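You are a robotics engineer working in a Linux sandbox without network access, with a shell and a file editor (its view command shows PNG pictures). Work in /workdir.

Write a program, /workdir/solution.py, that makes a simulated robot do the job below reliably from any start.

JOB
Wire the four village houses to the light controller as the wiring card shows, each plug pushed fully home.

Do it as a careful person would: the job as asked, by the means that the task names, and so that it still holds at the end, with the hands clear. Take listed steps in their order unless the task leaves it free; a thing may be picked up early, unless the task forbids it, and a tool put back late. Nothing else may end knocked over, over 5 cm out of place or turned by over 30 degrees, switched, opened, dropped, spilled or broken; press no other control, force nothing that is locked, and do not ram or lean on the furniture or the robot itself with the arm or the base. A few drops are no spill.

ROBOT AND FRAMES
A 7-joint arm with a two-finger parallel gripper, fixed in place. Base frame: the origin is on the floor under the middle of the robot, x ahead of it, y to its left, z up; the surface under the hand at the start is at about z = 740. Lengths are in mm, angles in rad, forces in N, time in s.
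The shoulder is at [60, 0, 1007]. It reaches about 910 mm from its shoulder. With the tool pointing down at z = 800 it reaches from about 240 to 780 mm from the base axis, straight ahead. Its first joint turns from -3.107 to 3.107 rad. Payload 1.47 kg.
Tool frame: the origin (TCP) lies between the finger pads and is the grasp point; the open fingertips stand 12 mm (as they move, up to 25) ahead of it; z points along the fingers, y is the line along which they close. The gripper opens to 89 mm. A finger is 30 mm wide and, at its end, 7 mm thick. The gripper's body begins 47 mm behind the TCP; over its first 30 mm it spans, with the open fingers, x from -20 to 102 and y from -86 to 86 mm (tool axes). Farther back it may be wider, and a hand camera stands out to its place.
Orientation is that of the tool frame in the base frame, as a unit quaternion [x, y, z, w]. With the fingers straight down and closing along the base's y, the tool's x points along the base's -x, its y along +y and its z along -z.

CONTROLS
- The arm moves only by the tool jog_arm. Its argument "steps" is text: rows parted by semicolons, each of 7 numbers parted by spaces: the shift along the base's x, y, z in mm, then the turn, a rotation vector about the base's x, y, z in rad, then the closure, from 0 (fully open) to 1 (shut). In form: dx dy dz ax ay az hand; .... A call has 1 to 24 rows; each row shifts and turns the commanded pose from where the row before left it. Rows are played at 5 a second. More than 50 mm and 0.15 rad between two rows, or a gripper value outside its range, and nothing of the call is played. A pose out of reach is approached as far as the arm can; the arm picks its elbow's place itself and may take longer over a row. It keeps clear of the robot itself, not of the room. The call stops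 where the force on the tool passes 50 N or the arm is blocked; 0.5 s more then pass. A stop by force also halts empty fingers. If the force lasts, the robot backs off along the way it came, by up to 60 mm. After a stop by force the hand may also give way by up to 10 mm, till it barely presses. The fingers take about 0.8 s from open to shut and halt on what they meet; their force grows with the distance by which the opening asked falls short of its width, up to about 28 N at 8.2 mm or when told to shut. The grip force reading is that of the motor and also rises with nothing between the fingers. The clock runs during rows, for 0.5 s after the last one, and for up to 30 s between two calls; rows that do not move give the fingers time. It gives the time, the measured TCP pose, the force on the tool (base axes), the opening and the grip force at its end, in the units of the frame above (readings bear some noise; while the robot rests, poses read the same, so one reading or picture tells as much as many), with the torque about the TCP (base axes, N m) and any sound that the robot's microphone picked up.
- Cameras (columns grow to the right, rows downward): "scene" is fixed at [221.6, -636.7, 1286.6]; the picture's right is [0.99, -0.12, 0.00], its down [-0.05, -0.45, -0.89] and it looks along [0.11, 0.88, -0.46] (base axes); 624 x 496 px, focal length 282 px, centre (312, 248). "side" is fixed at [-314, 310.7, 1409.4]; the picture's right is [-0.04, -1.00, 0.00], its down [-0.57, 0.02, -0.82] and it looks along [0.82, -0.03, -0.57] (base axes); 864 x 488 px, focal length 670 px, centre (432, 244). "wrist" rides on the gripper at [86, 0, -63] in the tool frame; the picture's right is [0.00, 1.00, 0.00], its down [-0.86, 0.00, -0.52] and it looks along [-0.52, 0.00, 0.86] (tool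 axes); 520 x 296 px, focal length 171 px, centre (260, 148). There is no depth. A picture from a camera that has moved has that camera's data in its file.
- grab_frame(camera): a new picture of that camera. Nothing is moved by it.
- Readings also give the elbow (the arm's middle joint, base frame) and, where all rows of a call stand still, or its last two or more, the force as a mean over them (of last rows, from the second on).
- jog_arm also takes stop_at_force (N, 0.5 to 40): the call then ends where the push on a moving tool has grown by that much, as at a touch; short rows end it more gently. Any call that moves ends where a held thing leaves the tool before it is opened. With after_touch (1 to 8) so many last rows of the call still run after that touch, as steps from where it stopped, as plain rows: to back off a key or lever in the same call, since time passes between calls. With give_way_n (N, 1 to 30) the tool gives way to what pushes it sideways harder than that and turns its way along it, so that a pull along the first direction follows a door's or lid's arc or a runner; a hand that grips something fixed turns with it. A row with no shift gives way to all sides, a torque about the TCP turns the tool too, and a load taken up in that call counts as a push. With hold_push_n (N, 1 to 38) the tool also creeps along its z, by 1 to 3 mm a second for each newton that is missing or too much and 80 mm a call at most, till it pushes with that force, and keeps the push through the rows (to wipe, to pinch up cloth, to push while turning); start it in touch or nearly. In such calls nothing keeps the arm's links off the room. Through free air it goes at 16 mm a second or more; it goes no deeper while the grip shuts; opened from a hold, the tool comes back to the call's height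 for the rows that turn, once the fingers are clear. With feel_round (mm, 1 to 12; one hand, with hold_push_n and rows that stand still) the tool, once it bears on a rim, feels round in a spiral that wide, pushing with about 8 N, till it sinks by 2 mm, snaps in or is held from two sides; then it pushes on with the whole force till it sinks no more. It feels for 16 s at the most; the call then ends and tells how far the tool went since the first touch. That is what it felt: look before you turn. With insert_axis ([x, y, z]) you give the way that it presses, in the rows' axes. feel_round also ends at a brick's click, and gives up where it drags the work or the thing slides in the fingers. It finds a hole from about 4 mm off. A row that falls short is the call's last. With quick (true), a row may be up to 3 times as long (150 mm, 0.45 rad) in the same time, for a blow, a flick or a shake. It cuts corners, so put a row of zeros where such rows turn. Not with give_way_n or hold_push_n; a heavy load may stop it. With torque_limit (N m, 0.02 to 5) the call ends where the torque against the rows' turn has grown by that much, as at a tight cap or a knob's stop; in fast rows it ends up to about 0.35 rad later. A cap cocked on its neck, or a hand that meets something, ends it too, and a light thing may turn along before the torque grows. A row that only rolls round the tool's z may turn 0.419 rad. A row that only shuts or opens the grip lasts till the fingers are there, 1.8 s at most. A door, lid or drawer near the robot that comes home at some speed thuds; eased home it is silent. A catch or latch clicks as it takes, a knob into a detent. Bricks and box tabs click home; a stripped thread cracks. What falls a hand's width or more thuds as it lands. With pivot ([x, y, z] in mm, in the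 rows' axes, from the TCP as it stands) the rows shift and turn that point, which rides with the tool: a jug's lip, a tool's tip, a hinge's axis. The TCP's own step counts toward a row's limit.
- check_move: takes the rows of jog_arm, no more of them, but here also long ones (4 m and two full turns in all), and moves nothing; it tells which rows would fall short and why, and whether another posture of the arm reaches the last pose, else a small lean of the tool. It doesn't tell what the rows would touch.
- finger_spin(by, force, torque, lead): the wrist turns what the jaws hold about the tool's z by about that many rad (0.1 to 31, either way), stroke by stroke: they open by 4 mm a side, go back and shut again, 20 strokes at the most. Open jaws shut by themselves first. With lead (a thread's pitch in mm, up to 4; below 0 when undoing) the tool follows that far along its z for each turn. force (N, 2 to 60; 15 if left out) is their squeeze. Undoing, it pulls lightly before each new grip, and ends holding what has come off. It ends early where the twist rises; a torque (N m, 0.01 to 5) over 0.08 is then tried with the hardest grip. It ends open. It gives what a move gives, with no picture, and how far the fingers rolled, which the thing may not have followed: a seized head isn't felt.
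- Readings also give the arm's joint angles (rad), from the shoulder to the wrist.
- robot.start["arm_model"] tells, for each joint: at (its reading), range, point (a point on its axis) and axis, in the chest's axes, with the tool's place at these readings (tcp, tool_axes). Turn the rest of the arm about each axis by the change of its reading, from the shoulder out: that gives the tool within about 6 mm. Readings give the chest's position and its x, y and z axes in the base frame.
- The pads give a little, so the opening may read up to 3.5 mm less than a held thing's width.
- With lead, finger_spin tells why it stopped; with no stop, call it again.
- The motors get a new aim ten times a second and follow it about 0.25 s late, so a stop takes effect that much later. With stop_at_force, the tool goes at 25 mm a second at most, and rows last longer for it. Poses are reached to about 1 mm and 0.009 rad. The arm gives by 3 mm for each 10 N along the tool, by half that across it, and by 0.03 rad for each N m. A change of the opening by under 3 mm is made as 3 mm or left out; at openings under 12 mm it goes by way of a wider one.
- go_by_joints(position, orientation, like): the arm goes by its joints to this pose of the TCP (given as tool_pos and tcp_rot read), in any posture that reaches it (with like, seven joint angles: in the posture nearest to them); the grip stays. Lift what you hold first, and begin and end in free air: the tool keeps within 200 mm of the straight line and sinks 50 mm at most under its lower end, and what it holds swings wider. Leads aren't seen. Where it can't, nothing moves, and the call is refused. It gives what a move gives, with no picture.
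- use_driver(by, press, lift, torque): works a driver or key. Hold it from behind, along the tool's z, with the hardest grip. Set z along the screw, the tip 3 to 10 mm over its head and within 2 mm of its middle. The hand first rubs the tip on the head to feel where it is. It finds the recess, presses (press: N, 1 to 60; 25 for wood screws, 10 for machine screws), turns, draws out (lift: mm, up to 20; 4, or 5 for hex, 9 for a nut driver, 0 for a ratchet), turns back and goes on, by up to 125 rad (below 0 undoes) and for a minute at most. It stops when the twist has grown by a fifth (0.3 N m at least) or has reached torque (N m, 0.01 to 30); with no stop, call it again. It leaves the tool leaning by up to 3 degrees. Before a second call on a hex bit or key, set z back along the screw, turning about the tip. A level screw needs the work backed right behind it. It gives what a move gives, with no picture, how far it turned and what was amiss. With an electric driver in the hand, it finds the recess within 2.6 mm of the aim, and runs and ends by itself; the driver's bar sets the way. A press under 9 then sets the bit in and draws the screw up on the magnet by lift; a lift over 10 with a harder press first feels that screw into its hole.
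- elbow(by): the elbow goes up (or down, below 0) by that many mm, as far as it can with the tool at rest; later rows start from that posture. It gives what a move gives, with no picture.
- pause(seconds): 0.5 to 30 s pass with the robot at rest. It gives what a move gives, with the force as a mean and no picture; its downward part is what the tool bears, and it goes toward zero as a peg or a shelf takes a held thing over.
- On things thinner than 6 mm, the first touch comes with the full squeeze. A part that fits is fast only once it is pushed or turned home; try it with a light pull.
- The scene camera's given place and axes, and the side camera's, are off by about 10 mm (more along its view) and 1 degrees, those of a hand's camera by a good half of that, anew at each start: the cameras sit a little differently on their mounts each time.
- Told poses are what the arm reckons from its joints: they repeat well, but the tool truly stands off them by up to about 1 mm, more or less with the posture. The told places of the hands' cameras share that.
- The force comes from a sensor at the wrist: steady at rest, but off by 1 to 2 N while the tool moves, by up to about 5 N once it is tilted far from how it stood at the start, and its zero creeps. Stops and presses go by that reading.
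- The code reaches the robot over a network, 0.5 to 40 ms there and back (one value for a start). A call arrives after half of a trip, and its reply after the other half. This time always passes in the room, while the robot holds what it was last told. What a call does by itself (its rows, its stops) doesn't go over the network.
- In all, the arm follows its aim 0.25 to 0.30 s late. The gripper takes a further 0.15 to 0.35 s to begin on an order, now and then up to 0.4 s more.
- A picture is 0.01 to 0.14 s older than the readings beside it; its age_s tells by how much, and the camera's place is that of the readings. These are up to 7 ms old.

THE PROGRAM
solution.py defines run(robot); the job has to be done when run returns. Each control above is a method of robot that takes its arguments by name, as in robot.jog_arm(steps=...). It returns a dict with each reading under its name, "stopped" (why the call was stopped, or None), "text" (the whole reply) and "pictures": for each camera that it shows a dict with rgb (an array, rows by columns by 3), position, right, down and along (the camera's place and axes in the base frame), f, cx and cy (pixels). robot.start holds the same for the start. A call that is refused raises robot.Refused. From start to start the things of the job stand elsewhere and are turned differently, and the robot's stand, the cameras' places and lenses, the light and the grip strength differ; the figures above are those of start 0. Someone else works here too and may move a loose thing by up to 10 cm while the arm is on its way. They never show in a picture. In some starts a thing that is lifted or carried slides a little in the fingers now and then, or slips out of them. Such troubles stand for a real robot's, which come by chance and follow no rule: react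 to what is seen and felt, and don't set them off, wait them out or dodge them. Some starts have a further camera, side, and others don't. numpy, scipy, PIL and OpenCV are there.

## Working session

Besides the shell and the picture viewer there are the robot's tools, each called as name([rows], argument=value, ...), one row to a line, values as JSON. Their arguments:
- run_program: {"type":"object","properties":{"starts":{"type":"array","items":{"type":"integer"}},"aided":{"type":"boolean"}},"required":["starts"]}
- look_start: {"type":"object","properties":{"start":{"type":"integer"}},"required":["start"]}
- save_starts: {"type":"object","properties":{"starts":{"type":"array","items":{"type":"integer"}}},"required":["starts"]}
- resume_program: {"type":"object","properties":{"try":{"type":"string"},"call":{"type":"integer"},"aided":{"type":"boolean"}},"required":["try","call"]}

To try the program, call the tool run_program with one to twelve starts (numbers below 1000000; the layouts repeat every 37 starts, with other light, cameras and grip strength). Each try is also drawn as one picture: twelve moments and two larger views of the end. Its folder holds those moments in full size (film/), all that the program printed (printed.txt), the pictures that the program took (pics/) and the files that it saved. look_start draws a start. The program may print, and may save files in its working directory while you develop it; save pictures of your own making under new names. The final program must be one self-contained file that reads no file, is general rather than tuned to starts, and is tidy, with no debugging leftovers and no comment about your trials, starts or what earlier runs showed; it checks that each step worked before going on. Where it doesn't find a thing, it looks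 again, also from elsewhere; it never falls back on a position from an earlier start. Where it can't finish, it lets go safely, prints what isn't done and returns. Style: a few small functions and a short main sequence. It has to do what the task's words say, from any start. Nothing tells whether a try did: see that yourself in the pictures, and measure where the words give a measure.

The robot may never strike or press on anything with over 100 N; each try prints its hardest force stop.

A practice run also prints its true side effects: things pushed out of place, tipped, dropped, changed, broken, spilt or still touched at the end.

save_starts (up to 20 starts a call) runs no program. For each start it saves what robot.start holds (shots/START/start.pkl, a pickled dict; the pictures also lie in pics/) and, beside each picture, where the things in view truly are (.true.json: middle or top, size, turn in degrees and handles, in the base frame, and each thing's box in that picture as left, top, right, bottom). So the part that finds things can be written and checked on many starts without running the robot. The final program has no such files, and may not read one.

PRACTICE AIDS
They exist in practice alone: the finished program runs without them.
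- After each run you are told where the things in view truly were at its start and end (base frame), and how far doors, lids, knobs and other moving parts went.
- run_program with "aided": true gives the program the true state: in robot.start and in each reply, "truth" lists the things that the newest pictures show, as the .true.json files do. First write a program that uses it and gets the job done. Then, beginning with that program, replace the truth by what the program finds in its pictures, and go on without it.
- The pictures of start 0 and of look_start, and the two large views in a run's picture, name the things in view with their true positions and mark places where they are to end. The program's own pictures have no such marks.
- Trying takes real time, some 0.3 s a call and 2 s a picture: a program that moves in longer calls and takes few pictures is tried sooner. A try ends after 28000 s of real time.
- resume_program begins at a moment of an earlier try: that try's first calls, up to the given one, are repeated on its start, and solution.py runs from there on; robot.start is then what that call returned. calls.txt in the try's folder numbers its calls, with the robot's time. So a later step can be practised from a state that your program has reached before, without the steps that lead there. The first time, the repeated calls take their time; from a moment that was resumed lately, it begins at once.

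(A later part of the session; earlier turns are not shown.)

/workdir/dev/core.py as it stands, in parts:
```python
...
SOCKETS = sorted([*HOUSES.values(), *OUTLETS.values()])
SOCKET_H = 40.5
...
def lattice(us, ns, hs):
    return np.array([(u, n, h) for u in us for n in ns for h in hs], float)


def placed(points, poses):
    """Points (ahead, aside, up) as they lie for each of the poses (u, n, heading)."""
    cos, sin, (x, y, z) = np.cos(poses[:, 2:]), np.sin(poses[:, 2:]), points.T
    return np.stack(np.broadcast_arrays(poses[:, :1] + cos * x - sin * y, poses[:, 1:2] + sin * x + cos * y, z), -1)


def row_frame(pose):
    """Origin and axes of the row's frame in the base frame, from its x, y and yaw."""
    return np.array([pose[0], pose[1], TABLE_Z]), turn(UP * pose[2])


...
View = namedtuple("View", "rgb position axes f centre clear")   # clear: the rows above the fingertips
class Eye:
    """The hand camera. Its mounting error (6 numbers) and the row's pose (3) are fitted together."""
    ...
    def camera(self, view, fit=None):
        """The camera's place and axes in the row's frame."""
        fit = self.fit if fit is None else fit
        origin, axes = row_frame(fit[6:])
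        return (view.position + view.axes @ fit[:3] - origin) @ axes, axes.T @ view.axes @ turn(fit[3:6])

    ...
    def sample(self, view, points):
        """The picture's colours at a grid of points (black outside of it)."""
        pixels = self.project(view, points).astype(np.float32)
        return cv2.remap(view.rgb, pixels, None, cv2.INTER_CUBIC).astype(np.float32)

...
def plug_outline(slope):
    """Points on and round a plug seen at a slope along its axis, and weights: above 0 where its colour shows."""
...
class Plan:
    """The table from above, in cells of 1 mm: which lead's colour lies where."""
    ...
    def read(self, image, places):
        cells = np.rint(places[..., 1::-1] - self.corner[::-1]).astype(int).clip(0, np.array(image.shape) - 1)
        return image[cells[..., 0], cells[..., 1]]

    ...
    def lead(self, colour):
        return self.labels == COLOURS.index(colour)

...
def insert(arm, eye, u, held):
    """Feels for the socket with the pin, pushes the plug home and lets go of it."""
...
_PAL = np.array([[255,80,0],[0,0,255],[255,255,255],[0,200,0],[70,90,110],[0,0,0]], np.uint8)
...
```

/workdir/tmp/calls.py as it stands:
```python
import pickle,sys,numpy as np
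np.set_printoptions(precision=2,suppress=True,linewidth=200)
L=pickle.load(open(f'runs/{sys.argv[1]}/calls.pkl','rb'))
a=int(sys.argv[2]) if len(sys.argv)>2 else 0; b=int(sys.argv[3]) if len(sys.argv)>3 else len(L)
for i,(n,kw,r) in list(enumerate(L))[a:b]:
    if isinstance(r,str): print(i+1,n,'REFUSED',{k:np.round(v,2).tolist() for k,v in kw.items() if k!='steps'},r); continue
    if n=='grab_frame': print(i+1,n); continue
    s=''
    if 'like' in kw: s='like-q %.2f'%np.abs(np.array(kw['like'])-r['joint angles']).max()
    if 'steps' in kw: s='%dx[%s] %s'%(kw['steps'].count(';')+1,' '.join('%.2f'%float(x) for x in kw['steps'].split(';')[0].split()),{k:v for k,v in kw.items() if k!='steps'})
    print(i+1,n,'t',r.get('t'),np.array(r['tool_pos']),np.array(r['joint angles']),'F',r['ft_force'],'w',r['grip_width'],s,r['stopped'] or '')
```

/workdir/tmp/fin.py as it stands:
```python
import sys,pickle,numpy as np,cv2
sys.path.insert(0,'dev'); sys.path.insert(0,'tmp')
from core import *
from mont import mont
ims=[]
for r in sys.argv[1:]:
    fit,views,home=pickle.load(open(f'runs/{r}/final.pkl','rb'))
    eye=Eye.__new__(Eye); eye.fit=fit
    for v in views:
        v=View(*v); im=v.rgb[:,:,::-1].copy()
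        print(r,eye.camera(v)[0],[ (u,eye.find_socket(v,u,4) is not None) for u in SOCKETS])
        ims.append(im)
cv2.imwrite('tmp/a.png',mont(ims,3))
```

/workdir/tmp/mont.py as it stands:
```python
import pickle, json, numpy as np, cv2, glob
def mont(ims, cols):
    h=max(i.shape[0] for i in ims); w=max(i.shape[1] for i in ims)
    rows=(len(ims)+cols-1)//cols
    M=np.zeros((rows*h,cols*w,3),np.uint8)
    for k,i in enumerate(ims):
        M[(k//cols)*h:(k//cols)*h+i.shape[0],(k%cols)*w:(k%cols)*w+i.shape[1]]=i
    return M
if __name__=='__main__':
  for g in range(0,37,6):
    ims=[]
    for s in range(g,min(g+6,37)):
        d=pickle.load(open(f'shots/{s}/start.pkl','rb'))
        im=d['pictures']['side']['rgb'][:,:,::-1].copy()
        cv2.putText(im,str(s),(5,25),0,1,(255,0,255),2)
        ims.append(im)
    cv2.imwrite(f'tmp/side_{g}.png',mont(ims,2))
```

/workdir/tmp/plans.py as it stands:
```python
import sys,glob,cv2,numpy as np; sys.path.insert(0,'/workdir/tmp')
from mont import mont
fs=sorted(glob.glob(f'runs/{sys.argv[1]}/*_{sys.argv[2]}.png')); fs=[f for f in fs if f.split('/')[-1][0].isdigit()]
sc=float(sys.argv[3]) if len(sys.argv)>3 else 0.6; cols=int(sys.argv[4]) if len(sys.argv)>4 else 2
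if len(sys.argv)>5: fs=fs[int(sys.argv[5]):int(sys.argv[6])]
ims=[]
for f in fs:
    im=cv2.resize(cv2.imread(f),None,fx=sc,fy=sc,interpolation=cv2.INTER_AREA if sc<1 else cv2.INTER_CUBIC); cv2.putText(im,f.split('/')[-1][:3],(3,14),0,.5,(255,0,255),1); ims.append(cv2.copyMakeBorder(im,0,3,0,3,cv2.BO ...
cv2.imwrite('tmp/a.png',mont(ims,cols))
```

```bash
cd /workdir && python3 tmp/calls.py 016_start82 116 138 | cut -c1-250; ls runs/016_start82/pics | wc -l;  ls runs/016_start82/pics | sed -n '40,75p' | grep png | tr '\n' ' '; grep -B8 -A1 -m1 STUCK runs/016_start82/log.txt | cut -c1-300
```

```text
117 grab_frame
118 jog_arm t 180.0 [392.3 304.6 781. ] [ 0.79  0.26 -0.01  2.32 -0.22  0.56 -1.49] F [-0.1, 0.1, 0.2] w 21.7 2x[1.36 0.06 -32.00 -0.00 -0.00 -0.00 0.75] {} 
119 jog_arm t 180.7 [393.1 307.5 781.2] [ 0.79  0.26 -0.02  2.32 -0.22  0.55 -1.48] F [-0.1, 0.0, 0.3] w 21.7 1x[0.93 2.60 0.00 0.00 -0.00 -0.00 0.75] {} 
120 jog_arm t 182.5 [393.  307.8 767.4] [ 0.79  0.3  -0.02  2.32 -0.23  0.52 -1.47] F [-0.4, 0.0, 0.6] w 21.7 6x[0.00 0.00 -2.33 0.00 0.00 0.00 0.75] {'stop_at_force': 4} 
121 jog_arm t 184.0 [393.  307.8 767.5] [ 0.79  0.3  -0.02  2.32 -0.23  0.52 -1.47] F [-0.5, 0.1, 0.7] w 12.7 3x[0.00 0.00 0.00 0.00 0.00 0.00 1.00] {} 
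122 jog_arm t 188.5 [393.3 308.2 844.6] [ 0.77  0.12  0.02  2.29 -0.18  0.73 -1.52] F [-0.3, 0.1, 0.2] w 12.7 2x[0.00 0.00 39.00 0.00 0.00 0.00 1.00] {'stop_at_force': 7.0} 
123 jog_arm t 190.7 [364.2 279.4 844.4] [ 0.77  0.    0.02  2.44 -0.19  0.7  -1.52] F [-0.4, 0.4, -0.1] w 12.7 1x[-28.77 -28.73 0.00 0.00 0.00 0.00 1.00] {'stop_at_force': 7.0} 
124 jog_arm t 196.4 [282.5 363.4 844.5] [ 0.89  0.01  0.17  2.44 -0.19  0.64 -1.91] F [3.0, 0.2, -0.4] w 12.7 12x[-15.27 15.29 0.00 -0.00 -0.00 0.12 1.00] {'stop_at_force': 7.0} stopped in row 6: the force on the tool changed by as much as was asked;
125 jog_arm t 197.2 [281.7 361.5 844.6] [ 0.89  0.01  0.17  2.44 -0.18  0.65 -1.91] F [4.9, 0.1, -1.1] w 12.7 1x[-1.44 -1.44 0.00 -0.01 0.00 0.00 1.00] {'stop_at_force': 7.0} 
126 jog_arm t 201.9 [282.1 362.4 773.8] [ 0.89  0.2   0.14  2.46 -0.32  0.44 -1.8 ] F [2.6, 0.0, 1.9] w 12.7 19x[0.00 0.00 -3.87 0.00 0.00 0.00 1.00] {'stop_at_force': 4} stopped in row 19: the force on the tool changed by as much as was asked; the c
127 jog_arm t 203.5 [281.1 361.4 774.2] [ 0.9   0.2   0.14  2.46 -0.33  0.45 -1.79] F [3.0, 0.0, 1.4] w 21.7 3x[0.00 0.00 0.00 0.00 0.00 0.00 0.75] {} 
128 jog_arm t 204.5 [279.2 361.1 844.4] [ 0.87  0.01  0.19  2.44 -0.18  0.65 -1.91] F [0.2, -0.2, 0.2] w 22.0 2x[0.00 0.00 35.60 -0.00 0.00 -0.00 0.75] {} 
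129 jog_arm t 205.2 [278.9 360.4 844.4] [ 0.87  0.01  0.19  2.44 -0.18  0.65 -1.91] F [0.2, -0.1, 0.2] w 22.0 1x[-0.74 -0.74 0.00 0.00 0.00 0.00 0.75] {} 
130 jog_arm t 207.6 [277.7 384.2 874.2] [ 0.85  0.01  0.19  2.32  0.05  0.78 -1.76] F [10.9, 1.3, -6.0] w 63.3 7x[-11.50 8.70 12.70 0.00 0.06 -0.11 0.00] {} stopped in row 5: the force on the tool passed its limit at 61 N (the readings are from after
131 grab_frame
132 jog_arm t 209.0 [277.4 375.9 872.3] [ 0.85  0.01  0.18  2.33  0.04  0.8  -1.75] F [24.5, 5.7, -13.8] w 84.7 1x[-9.44 -9.42 0.00 -0.04 0.01 0.00 0.00] {} 
133 jog_arm t 210.3 [339.3 282.4 935.4] [ 0.67 -0.17 -0.03  2.33  0.34  1.06 -1.9 ] F [-0.6, -0.3, 0.7] w 88.7 4x[18.48 -23.42 14.93 0.03 0.06 -0.10 0.00] {} 
134 grab_frame
135 jog_arm t 212.1 [483.9 138.4 933.4] [ 0.44  0.08 -0.26  2.03  0.29  1.22 -2.29] F [0.0, -0.3, 0.7] w 88.7 5x[28.85 -28.56 -0.29 0.01 -0.01 -0.00 0.00] {} 
136 grab_frame
137 jog_arm t 214.5 [624.6  -1.1 934.8] [ 0.18  0.57 -0.37  1.37  0.37  1.5  -2.59] F [0.2, -0.3, 1.1] w 88.7 5x[28.20 -28.06 0.11 -0.00 0.00 0.00 0.00] {} 
138 grab_frame
172
089_wrist.png 095_wrist.png 106_wrist.png 123_wrist.png 126_wrist.png 129_wrist.png 132_wrist.png 141_wrist.png 157_wrist.png 160_wrist.png 162_wrist.png 165_wrist.png 170_wrist.png 182_wrist.png 202_wrist.png 205_wrist.png 209_wrist.png 211_wrist.png   push -13.21 [  0.2 -13.1   1.8] SNAP
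  push -13.20 [ -0.5 -19.3   2.8] 
outcome home 0 0
plan 008_plan b(116,-102,172|0.94) b(110,-146,173|0.90) w(-10,-95,6|0.88) w(-7,-139,6|0.61) g(119,-247,179|0.92) g(120,-203,179|0.87) 167.90
GO white [ -9.6 -95.2   6.4] -278.00
close 009_close w(-8,-93,5|0.77)
gripped 12.70 [-0.6  0.3  0.5] [-0.4 -0.3  0.7] 28.30
turn by 1.48
STUCK white a move was stopped: stopped in row 6: the force on the tool changed by as much as was asked; the commanded pose now lies on the row's line, as far along as the tool got [-136.7 -133.   104.5] [ 2.   2.3 -0.4] 12.70 196.40
plan 010_plan b(110,-144,173|0.91) b(116,-100,172|0.91) w(-118,-129,42|0.86) w(-70,-136,-2|0.78) g(119,-245,179|0.92) g(120,-201,178|0.88) 215.40
```

```bash
cd /workdir && python3 - <<'E'
import sys,glob,json,cv2; sys.path.insert(0,'tmp')
from mont import mont
import numpy as np
fs=sorted(glob.glob('runs/016_start82/pics/*_wrist.png'))
for f in fs[20:34]:
    j=json.load(open(f[:-3]+'json')); print(f[-13:],np.round(j['position']), {k:v for k,v in j.items() if k in('t','age_s')})
ims=[cv2.imread(f'runs/016_start82/pics/{k}_wrist.png') for k in ('106','123','126','129','132','141')]
cv2.imwrite('tmp/a.png',mont(ims,3))
E
python3 tmp/plans.py 016_start82 plan 0.5 2 0 6; cp tmp/a.png tmp/b.png; python3 - <<'E'
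import sys,cv2; sys.path.insert(0,'/workdir/tmp')
from mont import mont
ims=[cv2.imread(f'/workdir/runs/016_start82/pics/{k}_wrist.png') for k in ('106','123','126','129')]
cv2.imwrite('/workdir/tmp/a.png',mont(ims,2))
E
```

```text
123_wrist.png [ 166.  444. 1011.] {'age_s': 0.108}
126_wrist.png [ 296.  323. 1020.] {'age_s': 0.114}
129_wrist.png [ 438.  182. 1020.] {'age_s': 0.112}
132_wrist.png [ 579.   40. 1020.] {'age_s': 0.124}
141_wrist.png [317. 363. 898.] {'age_s': 0.113}
157_wrist.png [198. 412. 940.] {'age_s': 0.121}
160_wrist.png [ 295.  326. 1022.] {'age_s': 0.112}
162_wrist.png [ 439.  182. 1020.] {'age_s': 0.102}
165_wrist.png [ 580.   43. 1021.] {'age_s': 0.101}
170_wrist.png [513.  97. 896.] {'age_s': 0.12}
182_wrist.png [376. 231. 862.] {'age_s': 0.127}
202_wrist.png [ 578.   41. 1020.] {'age_s': 0.124}
205_wrist.png [ 436.  183. 1021.] {'age_s': 0.113}
209_wrist.png [ 295.  325. 1020.] {'age_s': 0.102}
```

View /workdir/tmp/a.png

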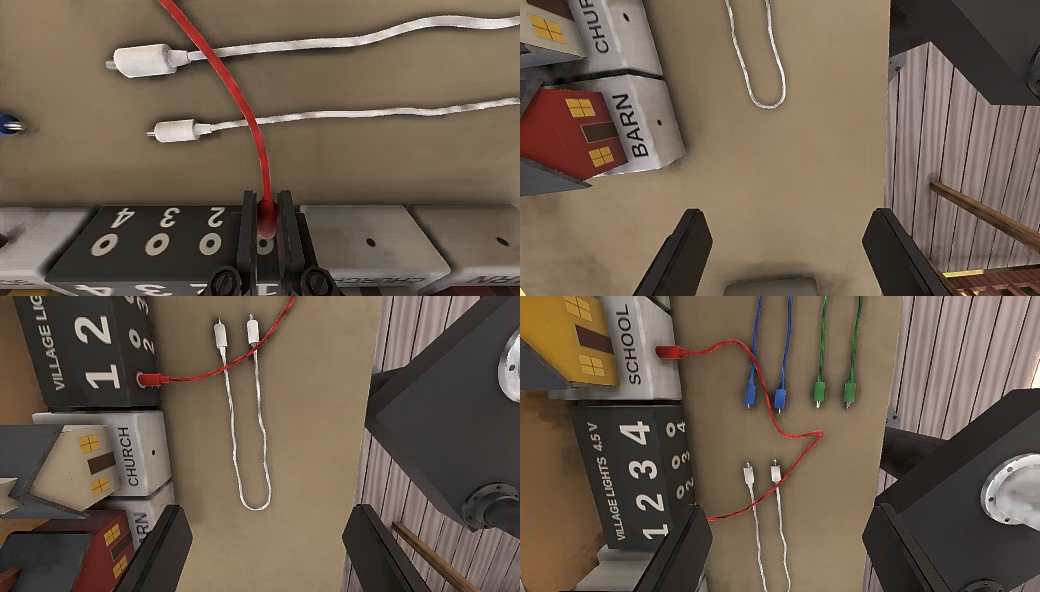

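View /workdir/tmp/b.png

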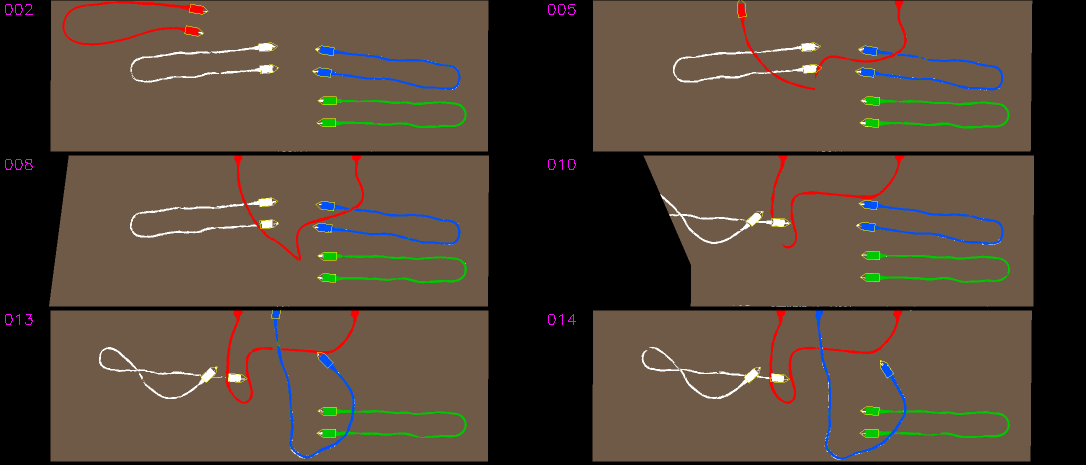

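```bash
cd /workdir && python3 - <<'E'
import sys,cv2; sys.path.insert(0,'/workdir/tmp')
from mont import mont
ims=[cv2.resize(cv2.imread(f'/workdir/runs/016_start82/pics/{k}_wrist.png'),None,fx=1.4,fy=1.4,interpolation=cv2.INTER_CUBIC) for k in ('141','157')]
cv2.imwrite('/workdir/tmp/a.png',mont(ims,2))
E
```

```text
(no output)
```

View /workdir/tmp/a.png

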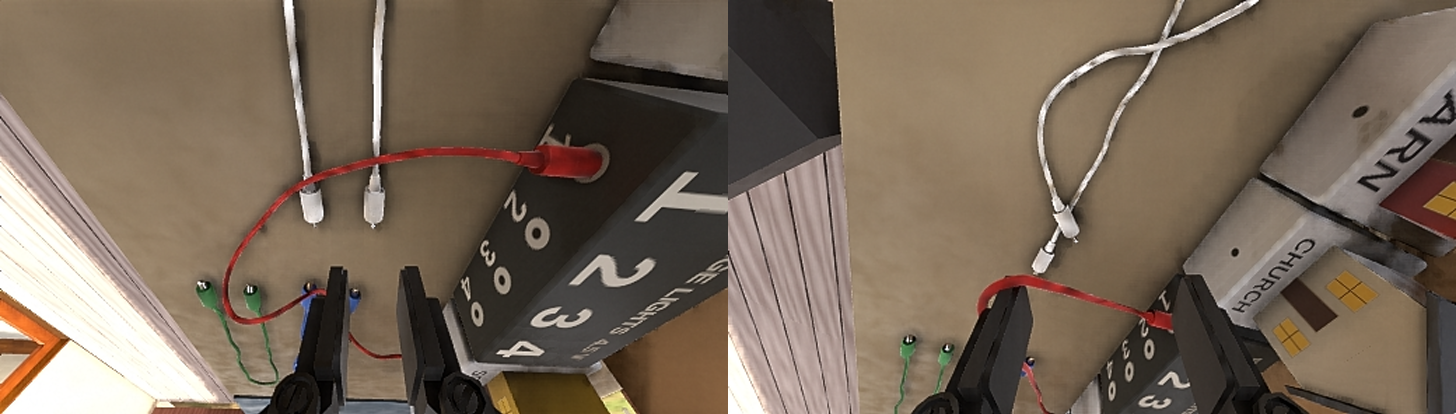

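```bash
cd /workdir && cat > tmp/held.py <<'E'
"""true pose of the held plug in the tool frame along each carry"""
import pickle,sys,numpy as np
from scipy.spatial.transform import Rotation as R
np.set_printoptions(precision=1,suppress=True,linewidth=200)
def series(run):
    L=pickle.load(open(f'runs/{run}/calls.pkl','rb')); out=[];cur=[]
    for i,(n,kw,r) in enumerate(L):
        if not isinstance(r,dict) or 'tool_pos' not in r: continue
        if 9<r['grip_width']<17 and r['grasp_force']>15:
            p=np.array(r['tool_pos']);rot=R.from_quat(r['tcp_rot']).as_matrix()
            pl=[t for t in r.get('truth',[]) if t['name'].endswith('plug')]
            if not pl: continue
            t=min(pl,key=lambda t:np.linalg.norm(t['centre']-p))
            cur.append((i+1,r['t'],(t['centre']-p)@rot,t['tilt'],r['grip_width'],np.array(r['ft_force']),t['name'],'stop_at_force' in kw))
        elif cur: out.append(cur);cur=[]
    return out
if __name__=='__main__':
  for run in sys.argv[1:]:
    for c in series(run):
        k=max(j for j,x in enumerate(c) if x[7]) if any(x[7] for x in c) else 0
        a,b=c[0],c[k]
        d=b[2]-a[2]
        if np.abs(d).max()>2.2 or abs(b[3]-90)>4 or a[4]>13.7: print(run,a[6],'t',a[1],'call',a[0],'grip',a[2],a[3],a[4],'-> front',b[2],b[3],b[4])
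E
python3 tmp/held.py $(ls runs | grep -e ^016 -e ^015)
```

```text
016_start100 green plug t 689.0 call 488 grip [-7.1  0.1 21.2] 87 12.8 -> front [-7.3 -0.3 19.8] 97 12.8
016_start95 red plug t 160.0 call 117 grip [-9.5  0.3 22.5] 90 12.7 -> front [-12.1   1.6  22. ] 94 12.7
016_start95 red plug t 209.2 call 154 grip [-10.1   0.4  21.7] 87 12.7 -> front [-12.3   0.7  22.1] 87 13.3
016_start97 red plug t 500.2 call 344 grip [-7.   0.3 19. ] 82 14.1 -> front [-5.  -0.5 20.7] 78 14.1
016_start97 red plug t 603.9 call 422 grip [-9.8 -0.1 20.3] 83 13.1 -> front [-9.6 -0.8 20.1] 83 12.7
```

```bash
cd /workdir && python3 tmp/fin.py 016_start90 016_start100 >/dev/null
```

```text
(no output)
```

View /workdir/tmp/a.png

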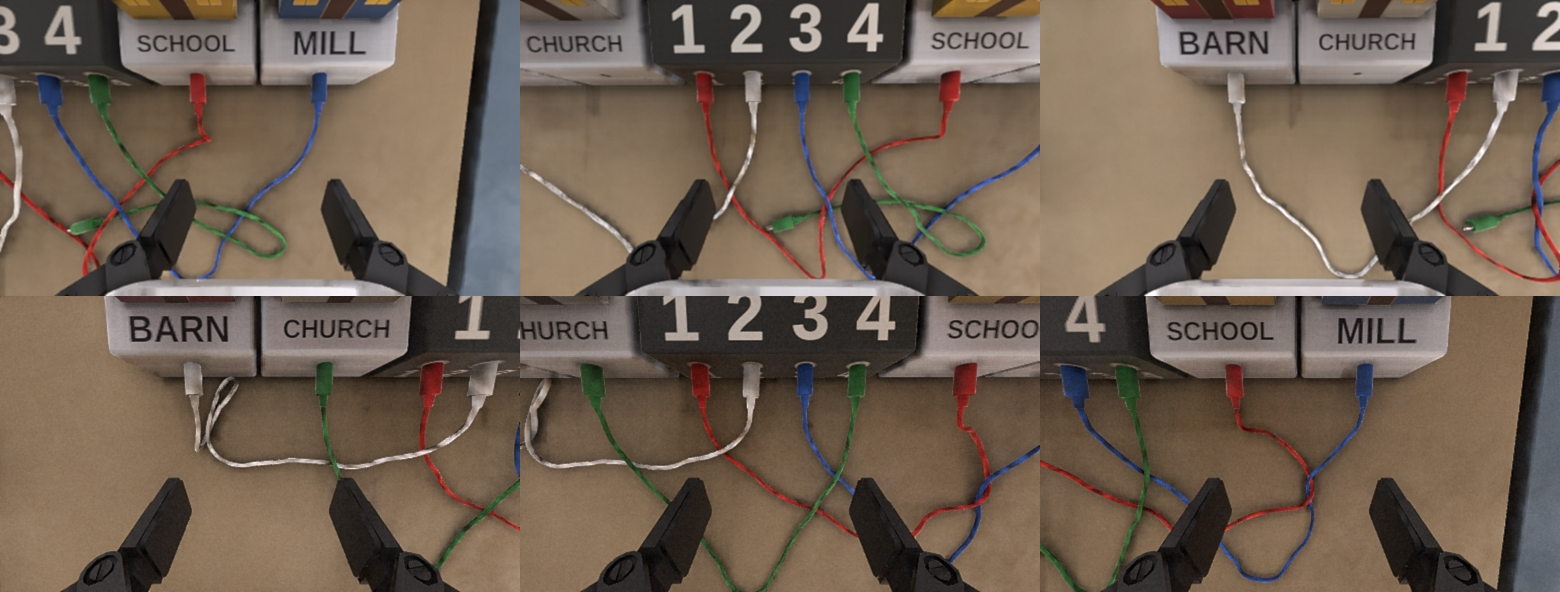

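```bash
cd /workdir && cat > tmp/fin2.py <<'E'
import sys,pickle,glob,numpy as np,cv2
sys.path.insert(0,'dev'); sys.path.insert(0,'tmp')
import core
from core import *
for f in sorted(glob.glob('runs/016*/final.pkl')):
    fit,views,home=pickle.load(open(f,'rb'))
    eye=Eye.__new__(Eye); eye.fit=fit
    core.PLUG_H=SOCKET_H
    plan=Plan(eye,[View(*v) for v in views],-330,330)
    outline,weights=plug_outline(0.15); rear=(outline[:,0]<-2)&(outline[:,0]>-25); outline,weights=outline[rear],weights[rear]/abs(weights[rear]).sum()
    out=[]
    want={-278:'white',-23:'white',-163:'green',69:'green',-69:'red',163:'red',23:'blue',278:'blue'}
    for u in SOCKETS:
        own=plan.lead(want[u])*1.0
        ev=cv2.GaussianBlur(2*own-1,(0,0),0.8)
        poses=lattice(u+np.arange(-4,4.1,0.5),np.arange(-32,-5,0.5),[np.pi/2])
        sc=plan.read(ev,placed(outline,poses))@weights
        b=poses[np.argsort(-sc)[:5]].mean(0)
        out.append('%5.1f %4.1f|%.2f'%(b[1],b[0]-u,sc.max()))
    print(f[9:17],*out,sep='  ')
E
python3 tmp/fin2.py
```

```text
start100   -9.9  0.5|0.77  -10.0  0.2|0.91  -11.5  1.0|0.92  -13.1 -1.9|0.93  -10.0  0.0|0.92  -11.9 -0.4|0.91  -10.3  1.1|0.88  -10.0  0.5|0.90
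start74/   -6.3  0.2|0.79  -11.5  0.0|0.93  -11.1  0.0|0.90  -13.2  0.2|0.89  -11.1  0.2|0.91  -11.5  0.0|0.93  -11.6  0.3|0.91  -11.0  0.0|0.92
start77/  -10.6  1.0|0.85   -9.5  1.0|0.91   -9.5  1.0|0.91  -11.2  0.5|0.91   -8.0  1.0|0.90   -9.5  1.0|0.93   -8.0  0.0|0.88   -6.9  0.0|0.86
start79/   -6.0 -1.8|0.66  -12.1 -1.0|0.87   -8.4 -0.2|0.87  -10.4 -0.7|0.89   -7.8 -0.6|0.87  -11.6 -0.1|0.92   -9.6 -0.3|0.90   -9.7 -0.6|0.89
start81/  -11.3  0.0|0.92  -11.0  0.0|0.91  -10.3  0.8|0.90  -12.2  0.1|0.92   -6.8  0.1|0.90  -11.5  0.0|0.94  -11.5  0.0|0.91   -8.5  0.0|0.89
start82/  -11.5  1.0|0.88  -10.5  1.0|0.90  -11.5  1.0|0.91   -9.4  0.4|0.88   -6.5  1.0|0.90  -11.5  0.0|0.93  -11.5  1.0|0.91  -10.0  1.5|0.90
start86/   -6.0 -0.1|0.71   -9.5  0.0|0.90   -8.5 -0.1|0.90   -9.1 -0.5|0.90   -7.5 -1.0|0.93   -9.5 -0.5|0.91   -8.3 -0.6|0.89   -9.5  0.0|0.89
start89/  -11.9  0.6|0.89   -9.1  1.0|0.91  -11.5  0.0|0.93  -11.5  0.0|0.94  -10.6  0.5|0.89  -10.0  1.0|0.93  -11.2  0.0|0.90  -11.3  0.9|0.90
start90/  -14.3 -0.9|0.88  -31.0 -4.0|-0.54  -12.0  0.0|0.91  -11.5 -1.0|0.93  -11.6 -0.1|0.92  -11.6  1.2|0.93   -8.6 -0.8|0.90  -11.7 -0.9|0.92
start95/   -6.7  4.0|0.58   -6.5  4.0|0.62   -6.6  4.0|0.54   -7.1  4.0|0.64   -6.9  4.0|0.65   -6.7  4.0|0.76   -9.5  4.0|0.73   -7.7  4.0|0.80
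start97/  -13.6  2.9|0.93  -12.8  2.1|0.90  -11.5  1.5|0.91  -13.1  1.9|0.90  -11.6  0.3|0.91  -11.8  1.5|0.92   -7.1  1.2|0.87   -9.1  0.0|0.91
start99/  -11.2  0.0|0.90  -10.5  0.0|0.91  -11.5  0.0|0.93   -5.5  2.5|-0.54  -10.6  0.0|0.90  -11.5  0.0|0.94  -11.0 -0.8|0.90   -9.6 -1.6|0.90
```

```bash
cd /workdir && cat > tmp/fin3.py <<'E'
import sys,pickle,glob,numpy as np,cv2
sys.path.insert(0,'dev'); sys.path.insert(0,'tmp')
import core
from core import *
from mont import mont
ims=[]
for r in sys.argv[1:]:
    fit,views,home=pickle.load(open(f'runs/{r}/final.pkl','rb'))
    eye=Eye.__new__(Eye); eye.fit=fit
    views=[View(*v) for v in views]
    print(r,np.round(fit[:3],1),np.round(np.degrees(fit[3:6]),2),[eye.camera(v)[0] for v in views])
    core.PLUG_H=SOCKET_H
    plan=Plan(eye,views,-330,330)
    row=[];row2=[]
    for u in SOCKETS:
        v=min(views,key=lambda v:abs(eye.camera(v)[0][0]-u))
        pts=np.array([u,0,SOCKET_H])+np.arange(-20,20,.25)[None,:,None]*U+np.arange(5,-45,-.25)[:,None,None]*N
        im=eye.sample(v,pts).clip(0,255).astype(np.uint8)[:,:,::-1].copy()
        cv2.rectangle(im,(80-26,20),(80+26,20+104),(0,255,255),1)
        row.append(im); row2.append(core._PAL[plan.read(plan.labels,pts)][::2,::2].repeat(2,1))
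    ims+= [np.hstack(row),np.hstack(row2)]
cv2.imwrite('tmp/a.png',np.vstack(ims))
E
python3 tmp/fin3.py 016_start95 016_start86 016_start81
```

```text
016_start95 [ 3.5 -4.1  0.9] [-0.8 -0.3  0.7] [array([-218.7,  -46.3,  198.8]), array([  1.9, -45.9, 197.9]), array([222.2, -46.1, 198.7])]
016_start86 [ 2.8 -6.9 -7.3] [-0.2  0.1  0.1] [array([222.1, -42.5, 205.8]), array([  1.9, -42.5, 206.5]), array([-217.7,  -42.6,  205.3])]
016_start81 [  3.4   0.2 -13.7] [-0.1  0.1 -0.2] [array([-217.3,  -50.2,  212.5]), array([  1.8, -49.9, 212.5]), array([221.4, -51.3, 212.8])]
```

View /workdir/tmp/a.png

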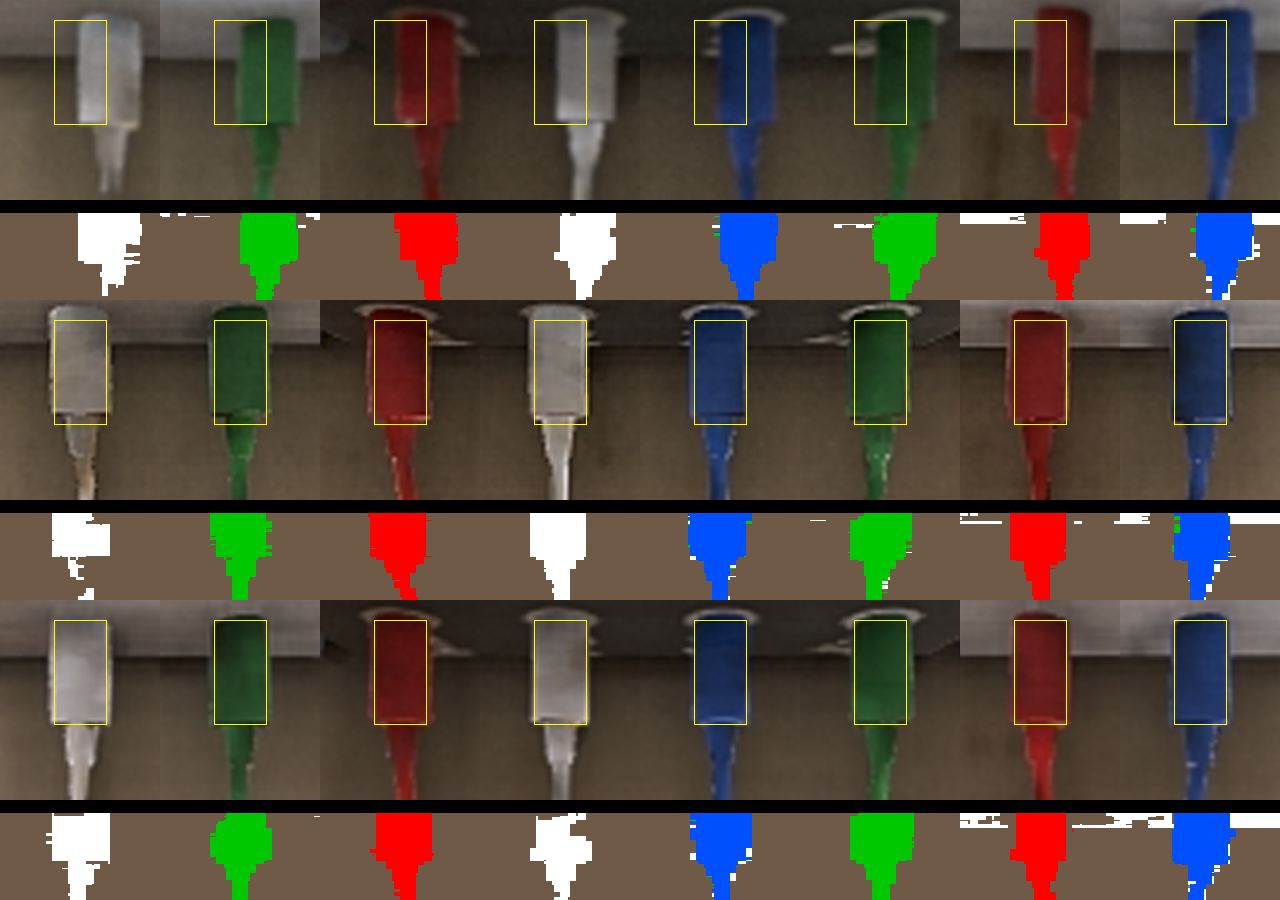

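```bash
cd /workdir && cat > tmp/rowerr.py <<'E'
import sys,pickle,glob,re,numpy as np
sys.path.insert(0,'dev')
from core import *
for d in sorted(glob.glob('runs/'+sys.argv[1]+'*')):
    try: fit,views,home=pickle.load(open(d+'/final.pkl','rb'))
    except Exception as e: print(d,'no final'); continue
    L=pickle.load(open(d+'/calls.pkl','rb')); o,ax=row_frame(fit[6:]); got={}
    for n,kw,r in L:
        if isinstance(r,dict):
            for t in r.get('truth',[]):
                if t['name'].endswith('plug'):
                    p=(np.array(t['centre'])-o)@ax; u=min(SOCKETS,key=lambda u:abs(u-p[0]))
                    if abs(p[0]-u)<8 and p[2]>36 and p[1]>-20: got[u]=p-[u,0,0]
    a=np.array([got[u] for u in sorted(got)])
    print(d[9:],len(a),'du',a[:,0].mean().round(1),'n',a[:,1],'fit',fit[:3],np.degrees(fit[3:6]))
E
python3 tmp/rowerr.py 01[56]; grep push runs/016_start95/log.txt | head -24
```

```text
start39 8 du 0.2 n [-13.9 -13.2 -13.9 -13.2 -14.  -13.3 -14.  -14. ] fit [-2.7 -7.  12.3] [ 0.   0.1 -0.9]
start57 8 du 0.2 n [-11.7 -12.6 -12.2 -12.3 -13.1 -12.5 -13.5 -13. ] fit [6.5 3.  5.5] [-0.1 -0.5  0.1]
start100 8 du 0.5 n [-12.5 -12.7 -12.8 -13.6 -13.  -13.8 -13.2 -13.4] fit [-0.3  3.1  3.2] [-0.1 -0.2 -0. ]
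start74 8 du 0.1 n [-13.2 -13.2 -13.2 -13.2 -13.2 -13.2 -13.2 -13.2] fit [ -4.   -5.6 -11.3] [-0.5  0.2  0.1]
start77 8 du 0.0 n [-12.9 -12.5 -12.2 -12.  -11.8 -11.7 -12.3 -11.9] fit [ 2.7 -4.4 -3.9] [0.3 0.1 0.3]
start79 8 du -1.6 n [-14.2 -13.5 -13.  -12.7 -12.5 -13.2 -11.7 -11.1] fit [ 0.8 -0.1 -4.5] [-0.1 -0.3  0.4]
start81 8 du -1.0 n [-14.1 -13.8 -13.6 -13.5 -13.4 -13.3 -13.1 -12.8] fit [  3.4   0.2 -13.7] [-0.1  0.1 -0.2]
start82 8 du 0.2 n [-12.8 -13.4 -14.1 -12.6 -12.6 -12.6 -13.2 -13.2] fit [-1.8 -7.3 12.5] [ 0.4 -0.3  0.3]
start86 8 du -0.0 n [-10.9 -11.4 -12.5 -12.  -11.5 -12.4 -12.8 -13.3] fit [ 2.8 -6.9 -7.3] [-0.2  0.1  0.1]
start89 8 du 0.3 n [-13.1 -13.1 -12.4 -13.1 -12.4 -13.1 -12.5 -12.5] fit [ 4.2 -5.3 14. ] [-0.   0.2  0.6]
start90 7 du -0.6 n [-12.9 -13.6 -12.9 -13.6 -13.6 -12.9 -12.9] fit [ 2.3  3.2 -7.5] [-0.4 -0.2  0.2]
start95 8 du 1.5 n [-14.  -13.2 -13.3 -12.3 -11.9 -11.6 -11.  -10.2] fit [ 3.5 -4.1  0.9] [-0.8 -0.3  0.7]
start97 8 du 0.4 n [-14.3 -13.  -12.6 -13.  -12.8 -11.9 -12.1 -10.9] fit [ 1.1 11.1  1.6] [-0.1  0.   0.2]
start99 7 du -0.1 n [-12.7 -13.  -12.6 -12.8 -13.6 -13.2 -13.5] fit [ 0.4  4.1 -2.6] [ 0.2 -0.   0.7]
  push -21.60 [-0.   0.1  0.4] 
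  push -19.26 [-0.1  0.1  0.5] 
  push -18.61 [-0.3 -4.6  0.7] 
  push -16.64 [-1.4 -8.4  1.9] 
  push -16.07 [ -2.4 -12.5   2.5] 
  push -15.01 [ -2.7 -16.6   3.4] 
  push -11.81 [ -0.3 -13.4   1.1] SNAP
  push -10.59 [ -3.  -20.    3.2] 
  push -10.48 [ -3.5 -24.5   3.5] 
  push -22.00 [0.1 0.1 0.1] 
  push -20.02 [ 1.9 -2.4 -0.5] 
  push -18.43 [ 1.4 -5.   0.6] 
  push -17.27 [ 0.5 -9.   2.9] 
  push -14.53 [  0.1 -10.9   2.9] 
  push -12.77 [ -0.1 -12.2   2.5] 
  push -10.73 [  0.4 -12.2   1.4] SNAP
  push -10.53 [ -0.8 -20.4   5. ] 
  push -23.02 [ 2.7 -3.  -1.6] 
  push -20.90 [ 2.2 -6.6  1.1] 
  push -20.05 [ 2.  -9.6  1.6] 
  push -16.74 [ 0.8 -9.5  1.3] SNAP
  push -15.96 [  1.3 -14.5   3.4] 
  push -15.83 [  0.5 -20.4   4.3] 
  push -23.56 [ 0.7 -2.3  0. ] 
```

```bash
cd /workdir && for s in 74 100; do echo == $s; grep -e "^PULL" -e "^STUCK" -e "^GO" -e "^plan" runs/016_start$s/log.txt | sed -e 's/stopped in row.*got//' -e 's/^plan \([0-9]*\).*/[\1]/' | tr '\n' ' ' | sed 's/\[0\([0-9][0-9]\)\]/\n\1:/g' | cut -c1-200; done; python3 tmp/plans.py 016_start74 plan 0.45 3 0 9; cp tmp/a.png tmp/b.png;  python3 tmp/plans.py 016_start100 plan 0.45 3; python3 -c "
import cv2,numpy as np
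a=cv2.imread('tmp/a.png');b=cv2.imread('tmp/b.png');cv2.imwrite('tmp/a.png',np.vstack([b,a]))"
```

```text
== 74

02: GO white [  5.9 -81.9   6.4] -278.00 
05: GO white [ -33.5 -139.2    6.4] -23.00 
08: GO blue [ 91.9 -87.    6.4] 278.00 
11: GO blue [ 111.8 -126.5    6.4] 23.00 
14: GO green [  69.1 -208.7    6.4] 69.00 
17: GO green [  91.  -247.8    6.4] -163.00 
20: PULL red [-254.   -50.7    6.4] [-317.   -48.     0.2] 78.00 [-380. -135.] 
21: PULL red [-208.7  -72.9    6.4] [-339.  -120.     0.6] 106.00 [-380. -270.] 
22: PULL red [-310.4 -175.4    6.4] [-346.  -195.     0.4] 22.00 [-380. -210.] 
23: GO red [-270.5 -149.9    6.4] -69.00 STUCK red something lies under the fingers [-280.5 -154.4   30.8] [-1.1  0.1  1.6] 21.60 487.40 
25: GO red [-272.2 -149.     6.4] -69.00 STUCK red something lies under the fingers [-281.6 -152.8   30. ] [-0.   0.1  2. ] 22.00 508.40 
27: GO red [-272.3 -147.5    6.4] -69.00 STUCK red a move was stopped:  [-281.3 -149.8  102. ] [-0.7  4.1 -2.5] 13.30 535.30 
29: GO red [-244.5 -186.6    6.4] 163.00 
32: PULL red [-244.   -98.8    6.4] [-206.  -154.     2.9] 46.00 [-160. -225.] 
33: GO red [-219.5 -188.1    6.4] -69.00 
36: 
== 100

02: GO red [-36.7 -51.6   6.4] -69.00 
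05: GO red [-22.2 -79.    6.4] 163.00 
08: GO blue [ 87.1 -98.    6.4] 278.00 
11: PULL blue [  79.4 -124.5    6.4] [ 267.  -237.     2.6] 180.00 [ 220. -195.] 
12: GO blue [ 20.9 -95.4   6.4] 23.00 
15: GO white [  13.1 -231.7    6.4] -23.00 
18: PULL white [  62.1 -138.     6.4] [-167.  -198.     3.3] 480.00 [ -20. -135.] 
19: PULL white [  72.8 -151.1    6.4] [ -33.  -159.     0.4] 86.00 [ -80. -165.] 
20: PULL white [  73.2 -147.3    6.4] [ -41.  -159.     0.6] 96.00 [-100. -225.] STUCK white a move was stopped:  [ -54.6 -170.4   83.2] [ 1.2  2.8 -0.9] 2.80 439.90 
21: PULL white [  74.1 -146.4    6.4] [ -50.  -139.     6.1] 98.00 [-120. -225.] 
22: PULL green [ 113.3 -198.3    6.4] [ 260.  -132.     3.5] 124.00 [ 220. -165.] 
23: GO green [  56.3 -197.6    6.4] 69.00 STUCK green the plug has moved or is not free [  67.8 -195.9  105.2] [ 0.6 -0.1 -0.4] 22.40 527.80 
25: GO green [  55.8 -198.6    6.4] 69.00 STUCK green the plug has moved or is not free [  66.6 -196.8  105. ] [ 0.3 -0.1 -0.5] 21.60 543.80 
27: PULL green [  97.5 -202.9    6.4] [ 171. -211.    0.] 48.00 [ 200. -240.] 
28: PULL white [  -0.2 -168.8    6.4] [ -49.  -205.     1.2] 42.00 [ -80. -225.] STUCK white a move was stopped:  [ -67.7 -214.5   81.6] [ 1.8  4.7 -0.9] 3.20 602.00 
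29: GO white [   1.9 -167.     6.4] -278.00 
32: GO green [  58.7 -197.2    6.4] 69.00 
35: GO green [ 120.4 -264.2    6.4] -163.00 
38: 
```

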